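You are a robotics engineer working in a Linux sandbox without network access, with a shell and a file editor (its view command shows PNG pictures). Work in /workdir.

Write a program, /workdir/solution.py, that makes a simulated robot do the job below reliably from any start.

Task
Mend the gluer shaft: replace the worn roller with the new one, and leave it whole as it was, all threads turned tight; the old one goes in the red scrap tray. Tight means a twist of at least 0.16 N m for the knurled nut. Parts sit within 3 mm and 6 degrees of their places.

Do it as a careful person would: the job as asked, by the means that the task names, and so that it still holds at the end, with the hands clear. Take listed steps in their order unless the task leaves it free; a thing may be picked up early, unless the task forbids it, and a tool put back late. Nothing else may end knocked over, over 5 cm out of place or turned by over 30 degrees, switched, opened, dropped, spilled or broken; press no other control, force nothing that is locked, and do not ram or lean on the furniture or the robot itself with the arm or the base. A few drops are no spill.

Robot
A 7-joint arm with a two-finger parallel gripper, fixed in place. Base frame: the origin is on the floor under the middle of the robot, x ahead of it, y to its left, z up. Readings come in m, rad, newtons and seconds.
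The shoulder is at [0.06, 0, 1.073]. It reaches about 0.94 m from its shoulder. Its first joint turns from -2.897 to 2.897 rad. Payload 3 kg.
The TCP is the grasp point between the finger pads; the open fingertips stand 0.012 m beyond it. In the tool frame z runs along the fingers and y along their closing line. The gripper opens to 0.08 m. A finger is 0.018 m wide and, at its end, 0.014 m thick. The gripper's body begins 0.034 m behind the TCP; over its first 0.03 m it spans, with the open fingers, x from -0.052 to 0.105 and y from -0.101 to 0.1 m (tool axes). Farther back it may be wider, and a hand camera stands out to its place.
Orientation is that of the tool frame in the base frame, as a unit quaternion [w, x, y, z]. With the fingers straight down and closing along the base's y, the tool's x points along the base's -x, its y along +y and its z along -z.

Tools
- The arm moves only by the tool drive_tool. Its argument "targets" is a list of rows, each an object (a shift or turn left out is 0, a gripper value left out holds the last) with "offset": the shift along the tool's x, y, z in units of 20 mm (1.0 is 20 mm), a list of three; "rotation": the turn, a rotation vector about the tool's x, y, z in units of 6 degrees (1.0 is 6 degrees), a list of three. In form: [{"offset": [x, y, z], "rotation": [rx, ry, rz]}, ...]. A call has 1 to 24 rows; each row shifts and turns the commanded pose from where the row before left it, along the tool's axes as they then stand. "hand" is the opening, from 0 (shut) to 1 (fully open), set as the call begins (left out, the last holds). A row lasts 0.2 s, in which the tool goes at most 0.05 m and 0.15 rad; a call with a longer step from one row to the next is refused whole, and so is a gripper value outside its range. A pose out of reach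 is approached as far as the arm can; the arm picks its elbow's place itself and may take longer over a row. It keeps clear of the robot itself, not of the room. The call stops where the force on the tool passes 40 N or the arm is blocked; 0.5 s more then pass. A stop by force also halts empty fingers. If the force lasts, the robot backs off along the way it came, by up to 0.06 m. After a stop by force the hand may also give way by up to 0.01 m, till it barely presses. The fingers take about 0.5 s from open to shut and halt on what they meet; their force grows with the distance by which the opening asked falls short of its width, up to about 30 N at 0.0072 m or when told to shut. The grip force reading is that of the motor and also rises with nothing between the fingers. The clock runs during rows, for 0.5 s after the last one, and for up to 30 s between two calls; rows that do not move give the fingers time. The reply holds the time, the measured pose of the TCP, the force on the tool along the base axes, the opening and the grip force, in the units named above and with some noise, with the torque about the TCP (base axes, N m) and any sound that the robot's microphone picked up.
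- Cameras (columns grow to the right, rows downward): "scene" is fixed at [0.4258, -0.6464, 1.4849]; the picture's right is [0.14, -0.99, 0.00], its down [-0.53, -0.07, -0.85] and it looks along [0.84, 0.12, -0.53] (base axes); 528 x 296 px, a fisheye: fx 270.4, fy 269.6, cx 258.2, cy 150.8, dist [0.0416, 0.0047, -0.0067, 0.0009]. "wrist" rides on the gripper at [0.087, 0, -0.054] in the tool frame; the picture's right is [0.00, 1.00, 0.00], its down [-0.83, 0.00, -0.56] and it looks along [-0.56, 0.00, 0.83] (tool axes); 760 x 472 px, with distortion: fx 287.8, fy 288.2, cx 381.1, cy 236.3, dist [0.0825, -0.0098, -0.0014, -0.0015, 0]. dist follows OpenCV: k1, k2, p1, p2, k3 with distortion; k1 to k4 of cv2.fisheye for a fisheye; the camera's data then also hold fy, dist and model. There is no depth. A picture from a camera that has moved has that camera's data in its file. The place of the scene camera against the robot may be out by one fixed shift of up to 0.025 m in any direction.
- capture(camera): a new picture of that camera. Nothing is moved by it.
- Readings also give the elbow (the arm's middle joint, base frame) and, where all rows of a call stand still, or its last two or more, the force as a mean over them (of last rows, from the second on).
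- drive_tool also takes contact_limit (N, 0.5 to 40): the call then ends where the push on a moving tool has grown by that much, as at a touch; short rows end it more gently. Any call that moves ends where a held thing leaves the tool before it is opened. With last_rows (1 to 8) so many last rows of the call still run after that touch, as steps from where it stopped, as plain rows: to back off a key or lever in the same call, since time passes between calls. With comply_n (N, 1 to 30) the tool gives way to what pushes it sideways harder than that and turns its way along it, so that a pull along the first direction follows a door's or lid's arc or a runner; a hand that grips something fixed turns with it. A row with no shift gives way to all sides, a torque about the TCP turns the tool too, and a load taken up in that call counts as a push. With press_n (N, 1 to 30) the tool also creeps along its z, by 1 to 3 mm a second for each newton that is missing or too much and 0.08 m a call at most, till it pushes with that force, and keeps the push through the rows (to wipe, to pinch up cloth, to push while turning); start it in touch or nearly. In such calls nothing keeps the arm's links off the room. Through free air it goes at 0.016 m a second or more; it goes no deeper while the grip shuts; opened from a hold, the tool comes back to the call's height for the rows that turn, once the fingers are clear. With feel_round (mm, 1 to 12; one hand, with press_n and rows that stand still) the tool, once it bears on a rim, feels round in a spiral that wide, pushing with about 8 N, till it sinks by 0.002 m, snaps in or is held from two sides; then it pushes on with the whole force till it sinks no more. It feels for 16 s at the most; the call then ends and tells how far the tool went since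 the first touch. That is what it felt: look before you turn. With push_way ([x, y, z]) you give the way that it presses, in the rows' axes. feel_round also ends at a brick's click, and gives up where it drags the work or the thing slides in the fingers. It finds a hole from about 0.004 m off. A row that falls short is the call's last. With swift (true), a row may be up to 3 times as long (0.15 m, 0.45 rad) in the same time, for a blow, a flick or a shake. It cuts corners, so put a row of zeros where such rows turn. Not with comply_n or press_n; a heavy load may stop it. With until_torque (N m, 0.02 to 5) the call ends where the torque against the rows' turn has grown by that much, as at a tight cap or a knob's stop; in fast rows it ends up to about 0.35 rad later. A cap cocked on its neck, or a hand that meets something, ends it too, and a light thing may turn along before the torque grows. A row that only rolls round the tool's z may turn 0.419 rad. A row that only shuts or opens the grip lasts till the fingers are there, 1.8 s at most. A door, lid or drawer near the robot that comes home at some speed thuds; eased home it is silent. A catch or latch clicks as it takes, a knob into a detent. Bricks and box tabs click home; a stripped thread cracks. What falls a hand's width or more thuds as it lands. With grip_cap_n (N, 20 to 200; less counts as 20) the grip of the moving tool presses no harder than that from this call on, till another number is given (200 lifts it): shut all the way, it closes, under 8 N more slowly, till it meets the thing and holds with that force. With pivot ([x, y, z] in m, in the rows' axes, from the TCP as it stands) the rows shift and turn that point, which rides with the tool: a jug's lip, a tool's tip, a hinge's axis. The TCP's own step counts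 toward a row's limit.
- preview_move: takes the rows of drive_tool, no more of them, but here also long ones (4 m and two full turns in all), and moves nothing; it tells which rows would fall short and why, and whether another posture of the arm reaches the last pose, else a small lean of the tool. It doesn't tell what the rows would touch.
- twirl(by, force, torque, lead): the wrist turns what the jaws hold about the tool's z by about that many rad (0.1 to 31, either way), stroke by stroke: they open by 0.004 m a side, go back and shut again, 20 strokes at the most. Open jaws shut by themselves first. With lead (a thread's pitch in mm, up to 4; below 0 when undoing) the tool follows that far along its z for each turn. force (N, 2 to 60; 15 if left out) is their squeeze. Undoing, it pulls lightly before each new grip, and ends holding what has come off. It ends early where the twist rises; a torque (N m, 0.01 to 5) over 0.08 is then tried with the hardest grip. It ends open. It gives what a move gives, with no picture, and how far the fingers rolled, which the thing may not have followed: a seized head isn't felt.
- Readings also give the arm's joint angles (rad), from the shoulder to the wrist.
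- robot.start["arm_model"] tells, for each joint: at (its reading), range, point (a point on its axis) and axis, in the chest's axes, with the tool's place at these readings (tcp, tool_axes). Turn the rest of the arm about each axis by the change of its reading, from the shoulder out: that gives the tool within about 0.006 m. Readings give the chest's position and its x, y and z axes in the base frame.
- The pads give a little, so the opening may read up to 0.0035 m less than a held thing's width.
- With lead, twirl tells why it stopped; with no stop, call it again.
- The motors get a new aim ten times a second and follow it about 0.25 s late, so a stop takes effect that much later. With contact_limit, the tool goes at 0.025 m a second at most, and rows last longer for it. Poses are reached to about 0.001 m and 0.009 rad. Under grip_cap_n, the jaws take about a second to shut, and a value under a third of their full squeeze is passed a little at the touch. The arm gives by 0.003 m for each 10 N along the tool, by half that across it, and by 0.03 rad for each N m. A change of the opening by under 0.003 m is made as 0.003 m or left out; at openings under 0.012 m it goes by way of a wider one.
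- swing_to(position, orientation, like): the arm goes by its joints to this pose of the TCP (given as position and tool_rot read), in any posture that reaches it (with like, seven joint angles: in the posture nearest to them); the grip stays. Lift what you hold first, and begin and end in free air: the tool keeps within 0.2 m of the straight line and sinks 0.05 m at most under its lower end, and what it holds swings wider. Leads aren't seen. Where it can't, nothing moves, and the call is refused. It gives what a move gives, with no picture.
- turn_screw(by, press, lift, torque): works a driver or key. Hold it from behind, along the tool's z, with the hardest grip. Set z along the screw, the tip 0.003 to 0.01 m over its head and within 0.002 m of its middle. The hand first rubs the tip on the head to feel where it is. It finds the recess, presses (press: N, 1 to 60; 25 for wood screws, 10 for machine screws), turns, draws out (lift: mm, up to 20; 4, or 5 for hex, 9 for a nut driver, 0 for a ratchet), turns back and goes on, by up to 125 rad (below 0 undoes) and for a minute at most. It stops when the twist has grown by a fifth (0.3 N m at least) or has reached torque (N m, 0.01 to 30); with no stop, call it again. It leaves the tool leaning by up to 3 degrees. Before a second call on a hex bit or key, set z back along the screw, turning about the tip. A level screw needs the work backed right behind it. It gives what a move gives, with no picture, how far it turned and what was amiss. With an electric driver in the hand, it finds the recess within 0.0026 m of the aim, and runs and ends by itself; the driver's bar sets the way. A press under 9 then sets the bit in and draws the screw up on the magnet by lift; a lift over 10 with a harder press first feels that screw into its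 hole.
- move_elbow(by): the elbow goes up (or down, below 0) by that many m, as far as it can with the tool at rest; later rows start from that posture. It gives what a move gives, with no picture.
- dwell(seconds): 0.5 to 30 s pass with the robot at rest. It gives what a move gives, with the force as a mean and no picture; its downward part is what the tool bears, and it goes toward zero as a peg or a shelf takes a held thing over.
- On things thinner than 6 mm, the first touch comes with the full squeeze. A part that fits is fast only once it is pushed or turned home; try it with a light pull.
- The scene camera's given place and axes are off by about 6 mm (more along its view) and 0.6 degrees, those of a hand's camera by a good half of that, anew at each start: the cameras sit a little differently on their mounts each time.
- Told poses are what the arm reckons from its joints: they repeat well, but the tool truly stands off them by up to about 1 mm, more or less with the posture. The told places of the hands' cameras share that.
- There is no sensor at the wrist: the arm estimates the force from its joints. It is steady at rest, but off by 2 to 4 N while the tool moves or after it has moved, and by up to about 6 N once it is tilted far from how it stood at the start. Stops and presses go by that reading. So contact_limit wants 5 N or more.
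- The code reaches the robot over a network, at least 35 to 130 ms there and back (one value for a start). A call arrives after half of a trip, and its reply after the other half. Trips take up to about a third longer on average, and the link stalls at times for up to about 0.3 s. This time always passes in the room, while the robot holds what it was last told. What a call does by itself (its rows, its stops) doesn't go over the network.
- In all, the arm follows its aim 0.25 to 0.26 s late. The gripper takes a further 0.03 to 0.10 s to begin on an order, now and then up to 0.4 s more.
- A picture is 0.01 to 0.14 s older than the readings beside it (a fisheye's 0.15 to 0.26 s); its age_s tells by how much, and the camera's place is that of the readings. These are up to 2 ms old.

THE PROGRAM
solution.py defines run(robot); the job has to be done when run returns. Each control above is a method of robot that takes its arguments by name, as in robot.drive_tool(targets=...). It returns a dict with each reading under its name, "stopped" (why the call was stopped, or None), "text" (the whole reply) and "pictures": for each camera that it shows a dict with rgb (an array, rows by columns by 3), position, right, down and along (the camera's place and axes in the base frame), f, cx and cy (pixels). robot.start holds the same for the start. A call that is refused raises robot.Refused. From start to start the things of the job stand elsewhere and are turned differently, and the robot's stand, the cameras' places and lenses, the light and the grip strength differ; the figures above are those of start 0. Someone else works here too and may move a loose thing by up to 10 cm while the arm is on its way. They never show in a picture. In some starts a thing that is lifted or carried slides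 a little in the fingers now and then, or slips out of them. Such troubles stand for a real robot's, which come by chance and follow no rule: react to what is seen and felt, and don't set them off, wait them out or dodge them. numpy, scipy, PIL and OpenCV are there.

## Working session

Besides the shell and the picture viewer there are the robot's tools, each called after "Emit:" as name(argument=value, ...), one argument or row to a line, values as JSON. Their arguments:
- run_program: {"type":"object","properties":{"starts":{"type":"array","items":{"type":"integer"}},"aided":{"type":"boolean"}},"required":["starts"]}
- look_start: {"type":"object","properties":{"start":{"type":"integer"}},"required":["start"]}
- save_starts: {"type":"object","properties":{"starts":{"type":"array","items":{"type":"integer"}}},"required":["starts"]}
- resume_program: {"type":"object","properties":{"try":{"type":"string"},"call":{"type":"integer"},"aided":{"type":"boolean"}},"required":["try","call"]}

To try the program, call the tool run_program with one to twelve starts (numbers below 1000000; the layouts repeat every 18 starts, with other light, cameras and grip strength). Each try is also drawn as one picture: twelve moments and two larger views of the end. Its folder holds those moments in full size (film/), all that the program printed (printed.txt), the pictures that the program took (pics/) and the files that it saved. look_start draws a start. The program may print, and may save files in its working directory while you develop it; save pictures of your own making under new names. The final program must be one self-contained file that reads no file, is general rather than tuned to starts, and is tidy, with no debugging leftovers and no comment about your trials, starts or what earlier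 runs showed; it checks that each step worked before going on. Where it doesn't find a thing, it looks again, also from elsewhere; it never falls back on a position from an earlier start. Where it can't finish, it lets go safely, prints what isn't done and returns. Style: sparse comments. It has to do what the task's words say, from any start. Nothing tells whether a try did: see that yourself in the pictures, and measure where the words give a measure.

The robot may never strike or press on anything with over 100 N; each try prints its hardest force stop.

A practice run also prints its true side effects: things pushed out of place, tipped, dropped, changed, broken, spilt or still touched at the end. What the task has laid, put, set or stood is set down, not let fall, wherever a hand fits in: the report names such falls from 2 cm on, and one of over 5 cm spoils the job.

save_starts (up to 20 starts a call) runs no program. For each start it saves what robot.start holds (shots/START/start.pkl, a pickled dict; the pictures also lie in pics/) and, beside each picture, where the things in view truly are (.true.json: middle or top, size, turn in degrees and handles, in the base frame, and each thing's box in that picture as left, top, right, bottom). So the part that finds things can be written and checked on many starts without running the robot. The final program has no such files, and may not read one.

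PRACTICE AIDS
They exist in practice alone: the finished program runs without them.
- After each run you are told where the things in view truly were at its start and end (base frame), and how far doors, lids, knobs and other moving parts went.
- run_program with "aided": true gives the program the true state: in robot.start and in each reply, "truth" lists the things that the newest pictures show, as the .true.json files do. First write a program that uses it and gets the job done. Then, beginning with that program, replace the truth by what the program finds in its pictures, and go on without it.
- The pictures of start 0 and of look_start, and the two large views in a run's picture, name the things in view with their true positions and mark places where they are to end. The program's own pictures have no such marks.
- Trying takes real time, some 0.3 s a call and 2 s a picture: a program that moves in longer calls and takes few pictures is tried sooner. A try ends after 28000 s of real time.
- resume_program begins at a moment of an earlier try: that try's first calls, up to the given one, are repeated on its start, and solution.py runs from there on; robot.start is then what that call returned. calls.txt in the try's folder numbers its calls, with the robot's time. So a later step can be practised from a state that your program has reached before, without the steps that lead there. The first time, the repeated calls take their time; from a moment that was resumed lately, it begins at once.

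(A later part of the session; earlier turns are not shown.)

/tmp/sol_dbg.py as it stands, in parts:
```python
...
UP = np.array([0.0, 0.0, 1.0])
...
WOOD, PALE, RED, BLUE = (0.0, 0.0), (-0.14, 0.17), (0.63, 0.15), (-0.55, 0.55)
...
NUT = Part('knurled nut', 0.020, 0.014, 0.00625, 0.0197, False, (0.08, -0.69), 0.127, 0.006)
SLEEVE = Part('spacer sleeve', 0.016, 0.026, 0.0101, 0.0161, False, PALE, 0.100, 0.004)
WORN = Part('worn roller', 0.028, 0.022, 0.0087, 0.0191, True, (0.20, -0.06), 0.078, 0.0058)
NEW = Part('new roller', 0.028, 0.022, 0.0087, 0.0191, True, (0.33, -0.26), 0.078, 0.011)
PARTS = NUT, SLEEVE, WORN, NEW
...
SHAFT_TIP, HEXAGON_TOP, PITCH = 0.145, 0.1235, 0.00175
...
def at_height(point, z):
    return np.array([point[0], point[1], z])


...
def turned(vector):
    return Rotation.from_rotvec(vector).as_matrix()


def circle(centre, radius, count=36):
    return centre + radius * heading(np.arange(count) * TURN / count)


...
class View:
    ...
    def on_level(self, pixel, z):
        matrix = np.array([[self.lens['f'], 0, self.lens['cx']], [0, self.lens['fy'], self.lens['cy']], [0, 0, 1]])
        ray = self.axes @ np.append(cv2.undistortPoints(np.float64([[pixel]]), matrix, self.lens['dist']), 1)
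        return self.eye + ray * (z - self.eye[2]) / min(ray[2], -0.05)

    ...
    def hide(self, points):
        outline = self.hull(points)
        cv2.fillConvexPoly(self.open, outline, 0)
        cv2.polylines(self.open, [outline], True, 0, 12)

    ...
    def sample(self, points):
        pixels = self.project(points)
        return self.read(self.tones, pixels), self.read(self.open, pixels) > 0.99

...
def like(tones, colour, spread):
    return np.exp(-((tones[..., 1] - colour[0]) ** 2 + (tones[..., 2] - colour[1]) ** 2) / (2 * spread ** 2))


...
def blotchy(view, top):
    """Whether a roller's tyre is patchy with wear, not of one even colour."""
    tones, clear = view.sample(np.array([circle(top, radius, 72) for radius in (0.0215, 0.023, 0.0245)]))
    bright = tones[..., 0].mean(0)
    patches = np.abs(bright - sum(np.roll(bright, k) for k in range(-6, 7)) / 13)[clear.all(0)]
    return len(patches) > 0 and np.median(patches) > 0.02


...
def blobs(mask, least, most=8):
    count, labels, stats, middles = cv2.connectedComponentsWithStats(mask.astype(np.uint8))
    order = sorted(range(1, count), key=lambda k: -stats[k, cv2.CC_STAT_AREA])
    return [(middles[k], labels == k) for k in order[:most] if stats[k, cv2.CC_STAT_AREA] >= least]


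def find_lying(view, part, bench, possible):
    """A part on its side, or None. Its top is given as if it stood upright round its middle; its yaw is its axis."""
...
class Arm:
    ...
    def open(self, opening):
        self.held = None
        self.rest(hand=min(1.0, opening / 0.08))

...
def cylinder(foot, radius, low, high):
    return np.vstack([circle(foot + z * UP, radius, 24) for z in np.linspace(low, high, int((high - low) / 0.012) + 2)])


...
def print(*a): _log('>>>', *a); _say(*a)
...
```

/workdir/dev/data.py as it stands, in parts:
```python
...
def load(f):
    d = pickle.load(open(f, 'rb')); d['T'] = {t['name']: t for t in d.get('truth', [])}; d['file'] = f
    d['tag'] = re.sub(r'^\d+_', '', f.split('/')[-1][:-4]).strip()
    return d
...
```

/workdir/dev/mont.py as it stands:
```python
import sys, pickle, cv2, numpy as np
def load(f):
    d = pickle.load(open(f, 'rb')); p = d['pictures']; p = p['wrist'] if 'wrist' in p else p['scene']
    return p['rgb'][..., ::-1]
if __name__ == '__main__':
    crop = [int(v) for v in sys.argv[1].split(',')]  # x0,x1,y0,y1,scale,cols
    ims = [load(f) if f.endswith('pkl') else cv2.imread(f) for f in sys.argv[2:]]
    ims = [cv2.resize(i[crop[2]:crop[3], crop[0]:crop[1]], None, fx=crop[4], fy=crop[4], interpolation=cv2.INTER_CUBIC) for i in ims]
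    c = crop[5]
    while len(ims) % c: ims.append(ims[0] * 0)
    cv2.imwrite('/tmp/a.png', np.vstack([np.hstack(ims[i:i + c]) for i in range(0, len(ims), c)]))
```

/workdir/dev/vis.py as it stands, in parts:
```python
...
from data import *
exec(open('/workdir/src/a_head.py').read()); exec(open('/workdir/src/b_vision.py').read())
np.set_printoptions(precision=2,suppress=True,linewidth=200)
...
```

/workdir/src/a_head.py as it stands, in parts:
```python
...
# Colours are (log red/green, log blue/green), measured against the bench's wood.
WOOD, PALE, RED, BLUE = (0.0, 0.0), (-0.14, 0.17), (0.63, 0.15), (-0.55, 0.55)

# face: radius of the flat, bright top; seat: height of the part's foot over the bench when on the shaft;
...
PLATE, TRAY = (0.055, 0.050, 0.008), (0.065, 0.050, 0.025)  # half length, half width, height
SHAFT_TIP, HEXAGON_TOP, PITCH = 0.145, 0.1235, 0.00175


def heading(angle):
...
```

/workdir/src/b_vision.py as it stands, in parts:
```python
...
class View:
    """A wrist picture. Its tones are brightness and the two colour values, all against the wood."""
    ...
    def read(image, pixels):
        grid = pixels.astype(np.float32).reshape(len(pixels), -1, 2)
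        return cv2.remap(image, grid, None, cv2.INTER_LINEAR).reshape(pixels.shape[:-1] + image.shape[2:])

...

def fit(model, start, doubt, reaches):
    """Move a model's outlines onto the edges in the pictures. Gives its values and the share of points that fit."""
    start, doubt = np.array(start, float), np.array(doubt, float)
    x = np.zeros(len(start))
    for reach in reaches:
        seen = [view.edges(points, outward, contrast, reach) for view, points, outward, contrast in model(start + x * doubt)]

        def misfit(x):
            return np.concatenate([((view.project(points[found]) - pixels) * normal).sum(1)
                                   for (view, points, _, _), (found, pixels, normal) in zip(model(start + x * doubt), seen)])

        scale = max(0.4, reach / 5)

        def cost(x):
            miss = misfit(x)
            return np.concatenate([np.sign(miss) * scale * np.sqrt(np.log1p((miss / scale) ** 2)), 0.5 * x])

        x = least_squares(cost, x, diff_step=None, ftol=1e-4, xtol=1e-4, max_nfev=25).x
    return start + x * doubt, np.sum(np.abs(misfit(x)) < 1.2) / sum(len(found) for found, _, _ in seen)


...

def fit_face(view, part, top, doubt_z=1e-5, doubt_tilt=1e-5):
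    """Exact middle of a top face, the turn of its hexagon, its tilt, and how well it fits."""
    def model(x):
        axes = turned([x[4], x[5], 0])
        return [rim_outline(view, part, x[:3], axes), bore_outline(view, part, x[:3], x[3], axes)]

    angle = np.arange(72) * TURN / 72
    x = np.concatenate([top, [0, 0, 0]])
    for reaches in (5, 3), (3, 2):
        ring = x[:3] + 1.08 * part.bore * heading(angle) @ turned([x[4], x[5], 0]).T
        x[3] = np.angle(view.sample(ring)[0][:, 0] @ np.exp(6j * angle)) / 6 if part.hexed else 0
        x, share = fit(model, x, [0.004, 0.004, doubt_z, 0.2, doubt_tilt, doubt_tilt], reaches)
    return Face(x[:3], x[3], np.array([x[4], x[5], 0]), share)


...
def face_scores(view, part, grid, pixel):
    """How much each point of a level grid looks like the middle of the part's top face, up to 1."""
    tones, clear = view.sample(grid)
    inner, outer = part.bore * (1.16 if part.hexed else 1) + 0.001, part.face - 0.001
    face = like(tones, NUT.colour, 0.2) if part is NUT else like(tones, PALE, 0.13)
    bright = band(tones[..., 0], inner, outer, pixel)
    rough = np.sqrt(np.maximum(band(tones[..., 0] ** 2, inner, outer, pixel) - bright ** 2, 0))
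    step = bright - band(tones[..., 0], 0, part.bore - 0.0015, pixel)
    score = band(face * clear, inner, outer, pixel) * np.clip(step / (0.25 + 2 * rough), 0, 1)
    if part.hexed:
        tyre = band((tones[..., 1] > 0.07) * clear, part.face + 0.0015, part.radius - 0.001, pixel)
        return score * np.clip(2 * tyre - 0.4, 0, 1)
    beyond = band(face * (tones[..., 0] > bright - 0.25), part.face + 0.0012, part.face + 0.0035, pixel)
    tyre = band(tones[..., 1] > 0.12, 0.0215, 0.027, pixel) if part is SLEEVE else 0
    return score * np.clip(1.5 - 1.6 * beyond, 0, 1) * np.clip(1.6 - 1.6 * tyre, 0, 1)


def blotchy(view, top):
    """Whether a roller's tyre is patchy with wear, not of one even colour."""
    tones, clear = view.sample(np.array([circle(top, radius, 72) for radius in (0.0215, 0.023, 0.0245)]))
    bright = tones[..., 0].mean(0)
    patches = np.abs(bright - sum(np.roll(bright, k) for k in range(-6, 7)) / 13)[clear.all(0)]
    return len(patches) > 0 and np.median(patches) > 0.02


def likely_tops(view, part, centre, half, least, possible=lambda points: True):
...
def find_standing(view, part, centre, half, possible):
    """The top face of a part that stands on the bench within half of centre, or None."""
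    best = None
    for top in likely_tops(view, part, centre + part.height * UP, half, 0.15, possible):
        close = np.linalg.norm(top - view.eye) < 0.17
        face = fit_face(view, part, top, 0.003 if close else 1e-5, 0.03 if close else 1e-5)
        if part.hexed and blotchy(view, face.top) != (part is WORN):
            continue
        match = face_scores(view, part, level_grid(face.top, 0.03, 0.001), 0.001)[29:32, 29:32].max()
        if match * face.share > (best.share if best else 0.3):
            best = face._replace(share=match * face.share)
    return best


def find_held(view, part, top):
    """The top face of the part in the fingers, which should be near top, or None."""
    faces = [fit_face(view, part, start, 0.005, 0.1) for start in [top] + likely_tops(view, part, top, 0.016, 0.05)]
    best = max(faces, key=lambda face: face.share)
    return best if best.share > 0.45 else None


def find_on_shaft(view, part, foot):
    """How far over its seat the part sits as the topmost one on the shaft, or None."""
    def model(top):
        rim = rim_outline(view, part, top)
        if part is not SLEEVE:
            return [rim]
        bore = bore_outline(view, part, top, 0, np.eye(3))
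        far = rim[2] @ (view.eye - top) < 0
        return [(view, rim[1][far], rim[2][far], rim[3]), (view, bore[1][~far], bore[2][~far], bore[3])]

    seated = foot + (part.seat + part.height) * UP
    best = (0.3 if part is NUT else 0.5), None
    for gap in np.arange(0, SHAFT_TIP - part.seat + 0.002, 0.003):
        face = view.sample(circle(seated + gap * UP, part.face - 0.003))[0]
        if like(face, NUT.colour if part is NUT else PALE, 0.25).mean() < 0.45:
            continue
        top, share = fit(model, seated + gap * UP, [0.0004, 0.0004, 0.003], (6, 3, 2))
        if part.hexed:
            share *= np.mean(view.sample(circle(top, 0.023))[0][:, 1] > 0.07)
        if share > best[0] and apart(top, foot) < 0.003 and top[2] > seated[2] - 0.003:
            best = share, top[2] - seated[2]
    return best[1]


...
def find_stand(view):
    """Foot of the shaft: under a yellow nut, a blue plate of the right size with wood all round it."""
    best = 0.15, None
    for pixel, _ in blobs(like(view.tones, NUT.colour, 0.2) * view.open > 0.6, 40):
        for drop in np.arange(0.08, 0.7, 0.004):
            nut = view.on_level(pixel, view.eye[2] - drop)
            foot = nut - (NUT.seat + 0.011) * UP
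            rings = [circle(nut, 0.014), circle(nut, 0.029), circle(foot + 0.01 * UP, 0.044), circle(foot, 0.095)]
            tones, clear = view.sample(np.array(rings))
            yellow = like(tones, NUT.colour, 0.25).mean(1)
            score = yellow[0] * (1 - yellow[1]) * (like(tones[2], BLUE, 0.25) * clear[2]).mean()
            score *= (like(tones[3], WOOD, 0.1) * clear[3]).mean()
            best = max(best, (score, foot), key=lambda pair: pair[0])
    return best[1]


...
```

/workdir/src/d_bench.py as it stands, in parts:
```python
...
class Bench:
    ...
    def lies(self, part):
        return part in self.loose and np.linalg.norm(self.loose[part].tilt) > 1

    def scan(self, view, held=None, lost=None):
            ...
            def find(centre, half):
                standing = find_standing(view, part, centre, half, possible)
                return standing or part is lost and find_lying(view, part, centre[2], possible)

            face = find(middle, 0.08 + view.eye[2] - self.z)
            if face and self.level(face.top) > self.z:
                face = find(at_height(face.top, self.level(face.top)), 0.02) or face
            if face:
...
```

```bash
cd /workdir; last() { ls runs/050_start$1/*.pkl | tail -1; }; ls runs/050_start154/*.pkl | sed -n 14,24p; python dev/mont.py 180,580,60,400,1,4 runs/050_start157/{13,14,20,26}_scrap.pkl runs/050_start154/{15,17,19}_scrap.pkl $(last 154) runs/050_start160/{15,16,27}_scrap.pkl $(last 160)
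```

```text
runs/050_start154/104_refit.pkl
runs/050_start154/105_refit.pkl
runs/050_start154/106_tighten.pkl
runs/050_start154/107_tighten.pkl
runs/050_start154/108_tighten.pkl
runs/050_start154/109_tighten.pkl
runs/050_start154/10_set_aside.pkl
runs/050_start154/110_tighten.pkl
runs/050_start154/111_tighten.pkl
runs/050_start154/112_tighten.pkl
runs/050_start154/113_check_tray.pklTraceback (most recent call last):
  File "/workdir/dev/mont.py", line 7, in <module>
    ims = [load(f) if f.endswith('pkl') else cv2.imread(f) for f in sys.argv[2:]]
           ~~~~^^^
  File "/workdir/dev/mont.py", line 3, in load
    d = pickle.load(open(f, 'rb')); p = d['pictures']; p = p['wrist'] if 'wrist' in p else p['scene']
                    ~~~~^^^^^^^^^
FileNotFoundError: [Errno 2] No such file or directory: 'runs/050_start154/15_scrap.pkl'
```

View /tmp/a.png

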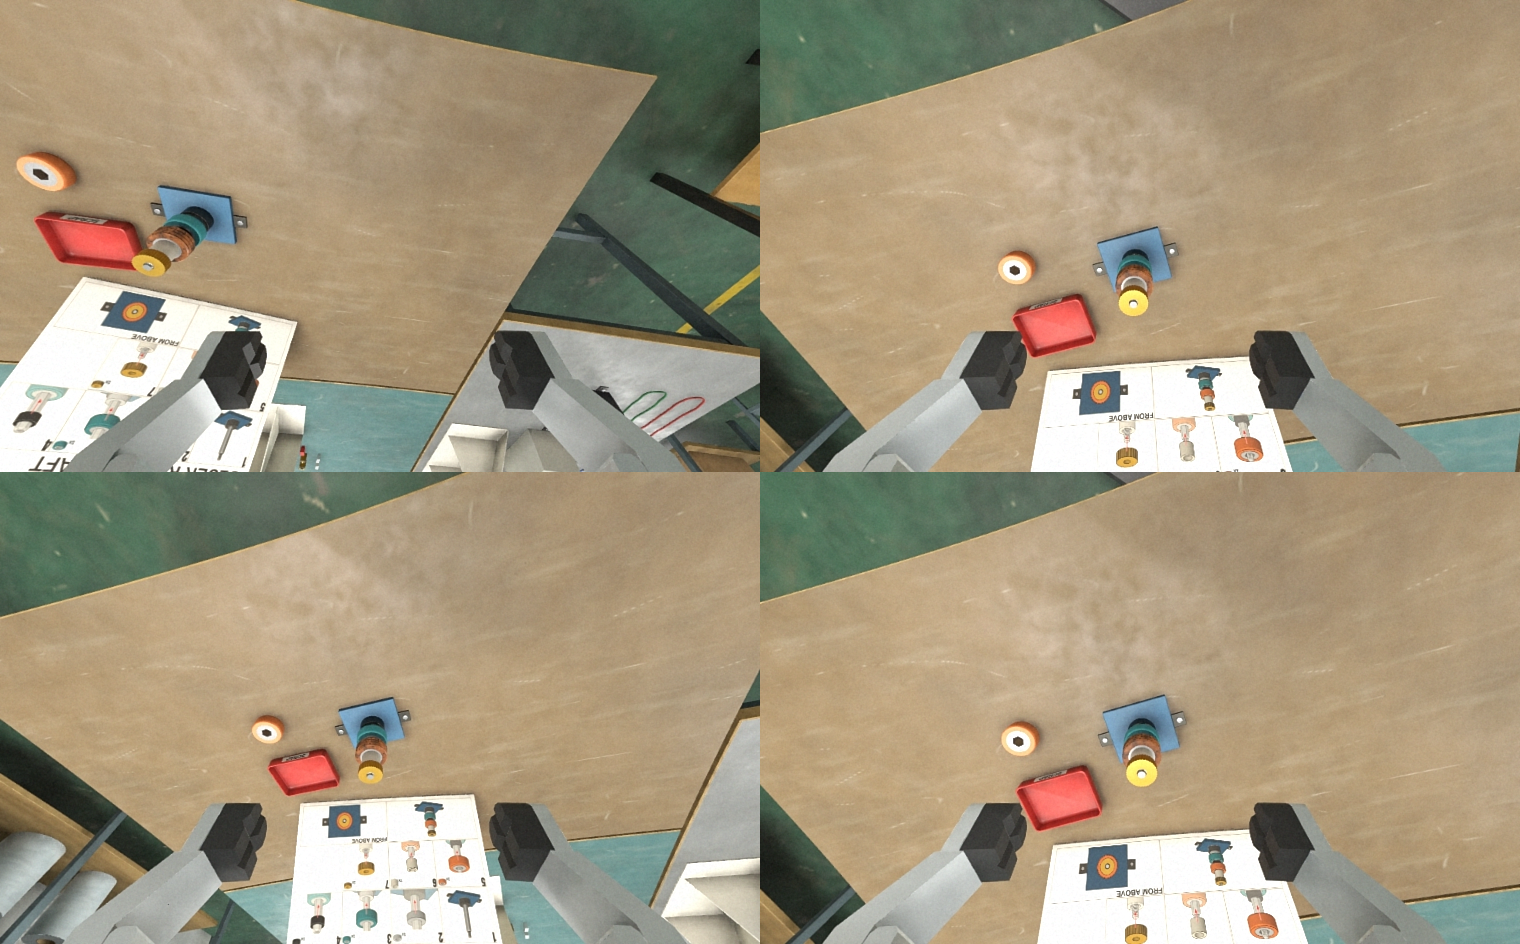

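```bash
cd /workdir; g() { ls runs/050_start$1/$2_*.pkl; }; grep -n "SHOT" runs/050_start154/log.txt | sed -n '14,26p' | cut -c1-90;  python dev/mont.py 180,580,60,400,1,4 $(g 157 13) $(g 157 14) $(g 157 20) $(g 157 26) $(g 154 18) $(g 154 20) $(g 154 27) $(g 154 113) $(g 160 16) $(g 160 17) $(g 160 27) $(ls runs/050_start160/*check_tray.pkl | tail -1)
```

```text
129:#107 SHOT 14 set_aside.park.scan.look
135:#112 SHOT 15 set_aside.park.set_down.scan.look
140:#117 SHOT 16 scrap.free.gap.look
162:#138 SHOT 17 scrap.pick.search.scan.look
166:#141 SHOT 18 scrap.pick.search.scan.look
174:#145 SHOT 19 scrap.pick.scan.look
178:#149 SHOT 20 scrap.pick.search.scan.look
186:#153 SHOT 21 scrap.pick.scan.look
190:#157 SHOT 22 scrap.pick.search.scan.look
198:#161 SHOT 23 scrap.pick.scan.look
202:#165 SHOT 24 scrap.pick.search.scan.look
210:#169 SHOT 25 scrap.pick.scan.look
216:#173 SHOT 26 scrap.pick.scan.look
```

View /tmp/a.png

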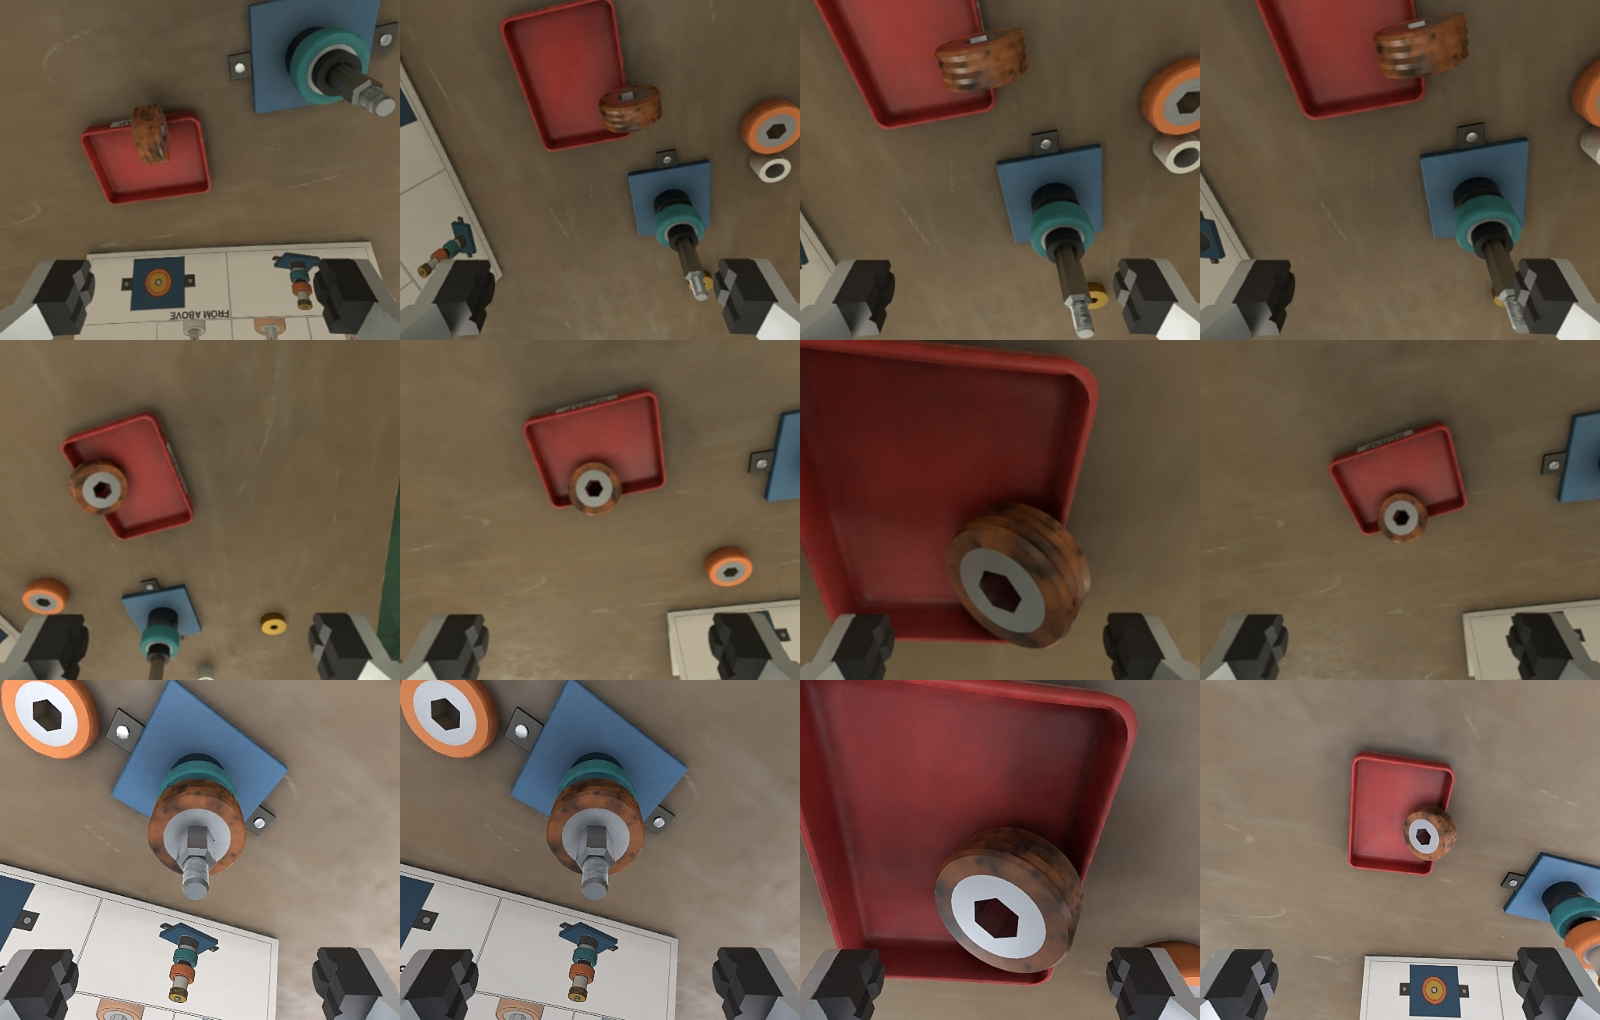

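```bash
cd /workdir; python - <<'E'
import re
p='src/b_vision.py'; s=open(p).read()
s=s.replace('''def fit_face(view, part, top, doubt_z=1e-5, doubt_tilt=1e-5):''','''def fit_face(view, part, top, doubt_z=1e-5, doubt_tilt=1e-5, tilt=np.zeros(3)):''')
s=s.replace('''    x = np.concatenate([top, [0, 0, 0]])
''','''    x = np.concatenate([top, [0], tilt[:2]])
''')
s=s.replace('''def find_held(view, part, top):''','''def find_propped(view, part, centre, half, possible):
    """A part that leans on something, or None. Its top is given as if it stood upright round its middle."""
    faces = [fit_face(view, part, top, 0.008, 0.3, tilt) for tilt in circle(0, 0.5, 6)
             for top in likely_tops(view, part, centre + (part.height + 0.012) * UP, half, 0.15, possible)]
    return faces


def find_held(view, part, top):''')
open(p,'w').write(s)
E
cat > dev/propq.py <<'E'
import sys, pickle, glob, re, time, numpy as np
src='\n'.join(open(f'/workdir/src/{p}.py').read() for p in ['a_head','b_vision','c_arm','d_bench','e_job'])
exec(src)
np.set_printoptions(precision=3,suppress=True,linewidth=200)
for r,ks in (('050_start154',range(17,31)),('050_start160',range(18,34))):
    for k in ks:
        d=pickle.load(open(glob.glob(f'runs/{r}/{k:02d}_*.pkl')[0],'rb'))
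        j=d['job']; v=View(d['pictures']['wrist'],j['wood'],j['mount'])
        t=[t for t in d.get('truth',[]) if t['name']=='worn roller']
        if not t: print(k,'no truth'); continue
        t=t[0]; c=np.array(t['centre']); z=j['foot'][2]
        lev=find_standing(v,WORN,at_height(c,z),0.04,lambda p:True)
        t0=time.time()
        fs=sorted(find_propped(v,WORN,at_height(c,z),0.04,lambda p:True),key=lambda f:-f.share)
        print(r,k,'eye',v.eye-c,'true tilt',t['tilt'],'level',lev and round(lev.share,2),f'{time.time()-t0:.1f}s')
        for f in fs[:4]:
            mid=f.top-0.011*turned(f.tilt)[:,2]
            print('     ',round(f.share,2),'tilt',np.degrees(np.linalg.norm(f.tilt)).round(),'dir',np.degrees(np.arctan2(f.tilt[1],f.tilt[0])).round(),'err',((mid-c)*1000).round(1))
E
python dev/propq.py
```

```text
050_start154 17 eye [-0.217 -0.147  0.275] true tilt 147 level None 0.3s
      0.83 tilt 32.0 dir -44.0 err [ 1.1 -2.2  1.6]
      0.81 tilt 33.0 dir -43.0 err [ 1.2 -2.1  1.5]
      0.8 tilt 32.0 dir -45.0 err [ 1.4 -2.2  1.3]
      0.78 tilt 33.0 dir -43.0 err [ 1.4 -1.9  1.2]
050_start154 18 eye [-0.012 -0.185  0.275] true tilt 147 level 0.41 0.2s
      0.92 tilt 32.0 dir -40.0 err [ 1.5 -0.6 -0.5]
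      0.92 tilt 33.0 dir -40.0 err [ 1.5 -0.5 -0.6]
      0.89 tilt 33.0 dir -40.0 err [ 1.5 -0.5 -0.6]
      0.88 tilt 33.0 dir -40.0 err [ 1.5 -0.5 -0.6]
050_start154 19 eye [-0.074  0.055  0.215] true tilt 147 level None 0.2s
      0.89 tilt 33.0 dir -42.0 err [ 1.5 -1.1  0.5]
      0.88 tilt 33.0 dir -42.0 err [ 1.4 -1.1  0.5]
      0.88 tilt 33.0 dir -42.0 err [ 1.4 -1.   0.5]
      0.87 tilt 33.0 dir -42.0 err [ 1.5 -1.1  0.5]
050_start154 20 eye [-0.124 -0.086  0.274] true tilt 147 level 0.43 0.3s
      0.88 tilt 34.0 dir -45.0 err [ 2.3 -1.3 -0. ]
      0.88 tilt 34.0 dir -45.0 err [ 2.4 -1.3 -0.3]
      0.88 tilt 34.0 dir -46.0 err [ 2.4 -1.4 -0.1]
      0.86 tilt 32.0 dir -44.0 err [ 2.2 -1.5 -0.4]
050_start154 21 eye [-0.069  0.051  0.215] true tilt 147 level 0.3 0.2s
      0.92 tilt 33.0 dir -42.0 err [ 1.7 -1.3 -0.3]
      0.92 tilt 33.0 dir -42.0 err [ 1.7 -1.3 -0.3]
      0.89 tilt 33.0 dir -42.0 err [ 1.6 -1.3 -0.1]
      0.87 tilt 33.0 dir -42.0 err [ 1.7 -1.4 -0.4]
050_start154 22 eye [-0.12  -0.089  0.274] true tilt 147 level 0.47 0.3s
      0.95 tilt 33.0 dir -43.0 err [ 2.3 -1.3 -0.1]
      0.89 tilt 34.0 dir -41.0 err [ 2.2 -1.2  0.2]
      0.88 tilt 33.0 dir -42.0 err [ 2.2 -1.3 -0. ]
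      0.88 tilt 33.0 dir -42.0 err [ 2.3 -1.2 -0.1]
050_start154 23 eye [-0.069  0.051  0.214] true tilt 147 level 0.3 0.2s
      0.94 tilt 33.0 dir -42.0 err [ 1.3 -1.1  0.7]
      0.9 tilt 33.0 dir -42.0 err [ 1.4 -1.2  0.6]
      0.9 tilt 33.0 dir -42.0 err [ 1.3 -1.2  0.6]
      0.88 tilt 33.0 dir -42.0 err [ 1.3 -1.2  0.6]
050_start154 24 eye [-0.12  -0.089  0.274] true tilt 147 level 0.48 0.3s
      0.86 tilt 35.0 dir -46.0 err [ 1.9 -1.5  0.6]
      0.85 tilt 33.0 dir -45.0 err [ 1.8 -1.5  0.4]
      0.85 tilt 33.0 dir -45.0 err [ 1.9 -1.5  0.3]
      0.82 tilt 33.0 dir -46.0 err [ 1.9 -1.5  0.2]
050_start154 25 eye [-0.07   0.052  0.214] true tilt 147 level None 0.2s
      0.89 tilt 33.0 dir -42.0 err [ 1.6 -1.3  0. ]
      0.88 tilt 33.0 dir -42.0 err [ 1.6 -1.3 -0. ]
      0.88 tilt 33.0 dir -42.0 err [ 1.6 -1.3  0. ]
      0.87 tilt 33.0 dir -42.0 err [ 1.6 -1.3  0. ]
050_start154 26 eye [-0.069  0.043  0.214] true tilt 147 level 0.3 0.3s
      0.95 tilt 33.0 dir -42.0 err [ 1.3 -1.2  0.1]
      0.93 tilt 33.0 dir -42.0 err [ 1.3 -1.2  0.2]
      0.91 tilt 33.0 dir -42.0 err [ 1.4 -1.2  0.1]
      0.66 tilt 49.0 dir -171.0 err [ -1.  -12.4   2.2]
050_start154 27 eye [-0.071  0.047  0.084] true tilt 147 level None 0.3s
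      0.94 tilt 33.0 dir -42.0 err [ 1.2 -0.6  0.6]
      0.88 tilt 33.0 dir -42.0 err [ 1.2 -0.6  0.6]
      0.45 tilt 34.0 dir -60.0 err [ 2.6 -2.7  1.5]
      0.12 tilt 31.0 dir -160.0 err [  8.8 -13.6  -8.3]
050_start154 28 eye [-0.07   0.046  0.213] true tilt 143 level None 0.3s
      0.93 tilt 37.0 dir -41.0 err [ 1.6 -1.8  0.5]
      0.92 tilt 37.0 dir -41.0 err [ 1.6 -1.8  0.5]
      0.92 tilt 37.0 dir -41.0 err [ 1.6 -1.7  0.5]
      0.92 tilt 37.0 dir -41.0 err [ 1.6 -1.8  0.4]
050_start154 29 eye [-0.123 -0.094  0.274] true tilt 143 level 0.43 0.3s
      0.95 tilt 36.0 dir -43.0 err [ 2.4 -1.7 -0.4]
      0.92 tilt 38.0 dir -43.0 err [ 2.4 -1.7  0.1]
      0.91 tilt 37.0 dir -43.0 err [ 2.5 -1.7 -0.3]
      0.9 tilt 37.0 dir -44.0 err [ 2.6 -1.7 -0.3]
050_start154 30 eye [-0.07   0.051  0.213] true tilt 143 level None 0.2s
      0.9 tilt 37.0 dir -41.0 err [ 1.7 -1.9 -0.2]
      0.9 tilt 37.0 dir -41.0 err [ 1.7 -1.8 -0.1]
      0.89 tilt 37.0 dir -41.0 err [ 1.7 -1.9 -0.1]
      0.87 tilt 37.0 dir -41.0 err [ 1.7 -1.9 -0.2]
050_start160 18 eye [-0.019 -0.08   0.152] true tilt 0 level None 0.3s
      0.36 tilt 34.0 dir -70.0 err [ 10.5  32.5 -59.9]
      0.31 tilt 22.0 dir 139.0 err [  4.3  36.  -77.7]
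      0.3 tilt 30.0 dir -37.0 err [  8.5  35.3 -61.5]
      0.29 tilt 42.0 dir 2.0 err [  4.7  35.2 -55.5]
050_start160 19 eye [-0.065 -0.136  0.275] true tilt 24 level 0.58 0.3s
      0.98 tilt 24.0 dir 47.0 err [ 0.4  1.1 -1.3]
      0.96 tilt 24.0 dir 47.0 err [ 0.4  1.1 -1.3]
      0.96 tilt 24.0 dir 47.0 err [ 0.4  1.1 -1.2]
      0.95 tilt 24.0 dir 47.0 err [ 0.4  1.1 -1.3]
050_start160 20 eye [-0.045 -0.064  0.214] true tilt 24 level 0.51 0.2s
      0.98 tilt 24.0 dir 48.0 err [ 0.1  0.6 -0.8]
      0.98 tilt 24.0 dir 48.0 err [ 0.1  0.6 -0.8]
      0.96 tilt 24.0 dir 47.0 err [ 0.1  0.6 -0.8]
      0.96 tilt 24.0 dir 47.0 err [ 0.1  0.6 -0.8]
050_start160 21 eye [-0.045 -0.066  0.086] true tilt 24 level None 0.3s
      0.89 tilt 25.0 dir 47.0 err [0.2 0.3 0. ]
      0.85 tilt 25.0 dir 47.0 err [0.2 0.3 0. ]
      0.41 tilt 33.0 dir 29.0 err [-0.6  0.6  4.6]
      0.28 tilt 24.0 dir 13.0 err [ 4.   2.2 -0.5]
050_start160 22 eye [-0.061 -0.126  0.275] true tilt 24 level 0.57 0.2s
      0.97 tilt 24.0 dir 47.0 err [ 0.1  0.5 -0.9]
      0.95 tilt 24.0 dir 48.0 err [ 0.1  0.5 -1. ]
      0.94 tilt 24.0 dir 47.0 err [ 0.1  0.5 -0.9]
      0.94 tilt 51.0 dir -56.0 err [10.4  3.   0.1]
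050_start160 23 eye [-0.045 -0.064  0.215] true tilt 24 level 0.52 0.2s
      0.98 tilt 24.0 dir 48.0 err [ 0.4  0.4 -0.4]
      0.97 tilt 24.0 dir 48.0 err [ 0.3  0.4 -0.4]
      0.96 tilt 24.0 dir 48.0 err [ 0.3  0.4 -0.4]
      0.96 tilt 24.0 dir 48.0 err [ 0.4  0.4 -0.5]
050_start160 24 eye [-0.044 -0.066  0.085] true tilt 24 level None 0.3s
      0.98 tilt 25.0 dir 48.0 err [ 0.3  0.5 -0.1]
      0.93 tilt 25.0 dir 47.0 err [ 0.3  0.5 -0. ]
      0.9 tilt 24.0 dir 47.0 err [ 0.3  0.5 -0. ]
      0.4 tilt 32.0 dir 26.0 err [0.6 1.7 3.2]
050_start160 25 eye [-0.061 -0.126  0.275] true tilt 24 level 0.53 0.2s
      0.98 tilt 24.0 dir 47.0 err [ 0.2  0.8 -1.1]
      0.97 tilt 24.0 dir 47.0 err [ 0.2  0.8 -1.1]
      0.97 tilt 24.0 dir 47.0 err [ 0.2  0.9 -1.2]
      0.94 tilt 24.0 dir 48.0 err [ 0.2  0.8 -1.1]
050_start160 26 eye [-0.044 -0.065  0.215] true tilt 24 level 0.53 0.2s
      0.98 tilt 24.0 dir 47.0 err [ 0.3  0.5 -0.5]
      0.97 tilt 24.0 dir 47.0 err [ 0.3  0.5 -0.4]
      0.97 tilt 24.0 dir 47.0 err [ 0.3  0.5 -0.4]
      0.96 tilt 24.0 dir 47.0 err [ 0.3  0.5 -0.4]
050_start160 27 eye [-0.044 -0.065  0.086] true tilt 24 level None 0.3s
      0.94 tilt 25.0 dir 48.0 err [0.  0.6 0. ]
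      0.92 tilt 25.0 dir 48.0 err [0.1 0.6 0. ]
      0.38 tilt 32.0 dir 28.0 err [-0.2  1.4  3.8]
      0.32 tilt 15.0 dir 14.0 err [ 4.9  0.7 -1.9]
050_start160 28 eye [-0.061 -0.126  0.275] true tilt 24 level 0.64 0.2s
      0.96 tilt 24.0 dir 48.0 err [ 0.1  0.6 -1.9]
      0.95 tilt 24.0 dir 48.0 err [ 0.   0.6 -1.8]
      0.95 tilt 24.0 dir 48.0 err [ 0.   0.6 -1.8]
      0.94 tilt 24.0 dir 48.0 err [ 0.   0.5 -1.8]
050_start160 29 eye [-0.046 -0.064  0.215] true tilt 24 level 0.55 0.2s
      0.99 tilt 24.0 dir 47.0 err [ 0.   0.4 -0.7]
      0.98 tilt 24.0 dir 47.0 err [ 0.   0.4 -0.7]
      0.98 tilt 24.0 dir 47.0 err [ 0.   0.4 -0.7]
      0.98 tilt 24.0 dir 47.0 err [ 0.   0.4 -0.7]
050_start160 30 eye [-0.046 -0.065  0.085] true tilt 24 level None 0.3s
      0.95 tilt 25.0 dir 48.0 err [-0.1  0.1 -0.1]
      0.89 tilt 24.0 dir 48.0 err [-0.   0.2 -0.2]
      0.43 tilt 31.0 dir 29.0 err [-0.5  0.5  3.8]
      0.3 tilt 25.0 dir 1.0 err [ 5.3  4.4 -3. ]
050_start160 31 eye [-0.041 -0.065  0.211] true tilt 37 level None 0.3s
      0.98 tilt 37.0 dir 48.0 err [ 0.2  0.9 -1.2]
      0.98 tilt 37.0 dir 48.0 err [ 0.1  0.8 -1.2]
      0.97 tilt 37.0 dir 48.0 err [ 0.1  0.8 -1.1]
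      0.72 tilt 54.0 dir -91.0 err [13.  -3.6  1.6]
050_start160 32 eye [-0.057 -0.125  0.271] true tilt 37 level 0.34 0.2s
      0.98 tilt 37.0 dir 48.0 err [ 0.   0.9 -0.6]
      0.97 tilt 37.0 dir 48.0 err [ 0.   0.9 -0.6]
      0.96 tilt 37.0 dir 49.0 err [-0.   0.9 -0.5]
      0.94 tilt 37.0 dir 49.0 err [-0.   0.9 -0.6]
050_start160 33 eye [-0.018 -0.028  0.211] true tilt 37 level None 0.2s
      0.98 tilt 37.0 dir 48.0 err [ 0.   0.8 -0.4]
      0.96 tilt 37.0 dir 48.0 err [ 0.1  0.8 -0.5]
      0.96 tilt 37.0 dir 48.0 err [ 0.   0.8 -0.4]
      0.62 tilt 45.0 dir -111.0 err [11.7 -5.9 -0.8]
```

```bash
cd /workdir; python - <<'E'
def sub(p, a, b, n=1):
    s=open(p).read(); assert s.count(a)==n, (p, a, s.count(a)); open(p,'w').write(s.replace(a,b))
A,B,C,D,E=[f'src/{n}.py' for n in ('a_head','b_vision','c_arm','d_bench','e_job')]
sub(A,'''WOOD, PALE, RED, BLUE = (0.0, 0.0), (-0.14, 0.17), (0.63, 0.15), (-0.55, 0.55)
''','''WOOD, PALE, RED, BLUE, GLARE = (0.0, 0.0), (-0.14, 0.17), (0.63, 0.15), (-0.55, 0.55), (-0.06, -0.44)
''')
sub(B,'''def fit(model, start, doubt, reaches):''','''def brassy(tones, spread):
    """Like the nut's brass, which pales where it glares."""
    return np.maximum(like(tones, NUT.colour, spread), like(tones, GLARE, 0.14) * (tones[..., 0] > 0.3))


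def fit(model, start, doubt, reaches):''')
sub(B,"face = like(tones, NUT.colour, 0.2) if part is NUT else like(tones, PALE, 0.13)","face = brassy(tones, 0.2) if part is NUT else like(tones, PALE, 0.13)")
sub(B,"if like(face, NUT.colour if part is NUT else PALE, 0.25).mean() < 0.45:","if np.mean(brassy(face, 0.25) if part is NUT else like(face, PALE, 0.25)) < 0.45:")
sub(B,"blobs(like(view.tones, NUT.colour, 0.2) * view.open > 0.6, 40)","blobs(brassy(view.tones, 0.2) * view.open > 0.6, 40)")
sub(B,"yellow = like(tones, NUT.colour, 0.25).mean(1)","yellow = brassy(tones, 0.25).mean(1)")
sub(B,'''def blotchy(view, top):
    """Whether a roller's tyre is patchy with wear, not of one even colour."""
    tones, clear = view.sample(np.array([circle(top, radius, 72) for radius in (0.0215, 0.023, 0.0245)]))
''','''def blotchy(view, face):
    """Whether a roller's tyre is patchy with wear, not of one even colour."""
    rings = np.array([circle(0, radius, 72) for radius in (0.0215, 0.023, 0.0245)])
    tones, clear = view.sample(face.top + rings @ turned(face.tilt).T)
''')
sub(B,"blotchy(view, face.top) != (part is WORN)","blotchy(view, face) != (part is WORN)")
sub(B,'''    faces = [fit_face(view, part, top, 0.008, 0.3, tilt) for tilt in circle(0, 0.5, 6)
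             for top in likely_tops(view, part, centre + (part.height + 0.012) * UP, half, 0.15, possible)]
    return faces
''','''    tops = likely_tops(view, part, centre + (part.height + 0.012) * UP, half, 0.15, possible)
    faces = [fit_face(view, part, top, 0.008, 0.3, tilt) for top in tops for tilt in [0 * UP, *circle(0, 0.5, 6)]]
    faces = [face for face in faces if face.share > 0.7 and (not part.hexed or blotchy(view, face) == (part is WORN))]
    best = max(faces, key=lambda face: face.share - 0.2 * np.linalg.norm(face.tilt), default=None)
    if best is None or np.linalg.norm(best.tilt) < ASKEW:
        return None
    return best._replace(top=best.top + part.height / 2 * (UP - turned(best.tilt)[:, 2]))
''')
sub(A,'''SHAFT_TIP, HEXAGON_TOP, PITCH = 0.145, 0.1235, 0.00175
''','''SHAFT_TIP, HEXAGON_TOP, PITCH = 0.145, 0.1235, 0.00175
ASKEW = 0.3  # the tilt beyond which closing fingers no longer right a part
''')
sub(D,"np.linalg.norm(self.loose[part].tilt) > 1","np.linalg.norm(self.loose[part].tilt) > ASKEW")
sub(D,'''                standing = find_standing(view, part, centre, half, possible)
                return standing or part is lost and find_lying(view, part, centre[2], possible)
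''','''                standing = find_standing(view, part, centre, half, possible)
                if part is not lost or standing and standing.share > 0.72:
                    return standing
                propped = find_propped(view, part, centre, half, possible)
                return propped or standing or find_lying(view, part, centre[2], possible)
''')
E
cat > dev/propfp.py <<'E'
import sys, pickle, glob, re, time, numpy as np
from multiprocessing import Pool
src='\n'.join(open(f'/workdir/src/{p}.py').read() for p in ['a_head','b_vision','c_arm','d_bench','e_job'])
exec(src)
np.set_printoptions(precision=3,suppress=True,linewidth=200)
TN = {NUT: 'knurled nut', SLEEVE: 'long spacer sleeve', WORN: 'worn roller', NEW: 'new roller'}
def one(f):
    d=pickle.load(open(f,'rb')); j=d.get('job'); out=[]
    if not j or j.get('foot') is None or j['held'] or not d.get('truth'): return out
    v=View(d['pictures']['wrist'],j['wood'],j['mount']); z=j['foot'][2]
    if v.eye[2]-z<0.2: return out
    v.hide(cylinder(j['foot'],0.028,0.01,0.145))
    mid=v.on_level((v.lens['cx'],v.lens['cy']),z); half=0.08+v.eye[2]-z
    for p in PARTS:
        t=[t for t in d['truth'] if t['name']==TN[p]]
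        st=find_standing(v,p,mid,half,lambda q:True)
        if st and st.share>0.72: out.append((f,p.name,'std',None,None,None)); continue
        pr=find_propped(v,p,mid,half,lambda q:True)
        if pr: out.append((f,p.name,'PROP',st and round(st.share,2),(round(pr.share,2),np.degrees(np.linalg.norm(pr.tilt)).round(),pr.top.round(3).tolist()), t and (t[0]['tilt'],((pr.top-p.height/2*UP-t[0]['centre'])*1000).round().tolist())))
        else: out.append((f,p.name,'none',None,None,None))
    return out
if __name__=='__main__':
    fs=[f for pat in sys.argv[1:] for f in sorted(glob.glob(pat))]
    fs=fs[::max(1,len(fs)//900)]
    with Pool(8) as P: R=sum(P.map(one,fs,chunksize=4),[])
    print(len(fs),len(R),sum(r[2]=='std' for r in R))
    for r in R:
        if r[2]=='PROP': print(r[0][5:],*r[1:])
E
nproc; time OMP_NUM_THREADS=1 python dev/propfp.py 'runs/04[0-9]_start*/*.pkl' 'runs/050_start15[35789]/*.pkl' 2>&1 | cut -c1-200 | tail -70
```

```text
2
1003 1792 634
047_start145/19_scrap.pkl worn roller PROP 0.71 (np.float64(0.88), np.float64(18.0), [0.369, 0.558, 0.772]) (19, [1.0, -2.0, 2.0])
047_start145/23_scrap.pkl worn roller PROP 0.32 (np.float64(0.9), np.float64(18.0), [0.369, 0.559, 0.771]) (19, [1.0, -1.0, 1.0])
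047_start145/25_scrap.pkl worn roller PROP 0.45 (np.float64(0.85), np.float64(18.0), [0.369, 0.559, 0.772]) (19, [1.0, -1.0, 2.0])
047_start147/35_refit.pkl knurled nut PROP None (np.float64(0.75), np.float64(30.0), [1.121, 0.148, 0.768]) (0, [476.0, 19.0, 14.0])
047_start151/36_refit.pkl spacer sleeve PROP 0.55 (np.float64(0.88), np.float64(22.0), [0.452, 0.434, 0.756]) (0, [7.0, 6.0, -10.0])
047_start152/14_scrap.pkl worn roller PROP None (np.float64(0.94), np.float64(30.0), [0.683, 0.509, 0.778]) (149, [1.0, 0.0, -1.0])
047_start152/16_scrap.pkl worn roller PROP None (np.float64(0.95), np.float64(31.0), [0.682, 0.509, 0.778]) (149, [0.0, -0.0, -1.0])
047_start152/18_scrap.pkl worn roller PROP None (np.float64(0.96), np.float64(31.0), [0.682, 0.509, 0.778]) (149, [-0.0, -0.0, -1.0])
047_start152/20_scrap.pkl worn roller PROP None (np.float64(0.95), np.float64(31.0), [0.682, 0.509, 0.778]) (149, [0.0, -0.0, -1.0])
047_start152/22_scrap.pkl worn roller PROP None (np.float64(0.98), np.float64(31.0), [0.682, 0.509, 0.779]) (149, [0.0, -0.0, -0.0])
048_start153/19_scrap.pkl worn roller PROP None (np.float64(0.9), np.float64(19.0), [0.443, 0.336, 0.77]) (90, [7.0, 4.0, -9.0])
real	8m1.069s
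user	15m41.922s
sys	0m5.207s
```

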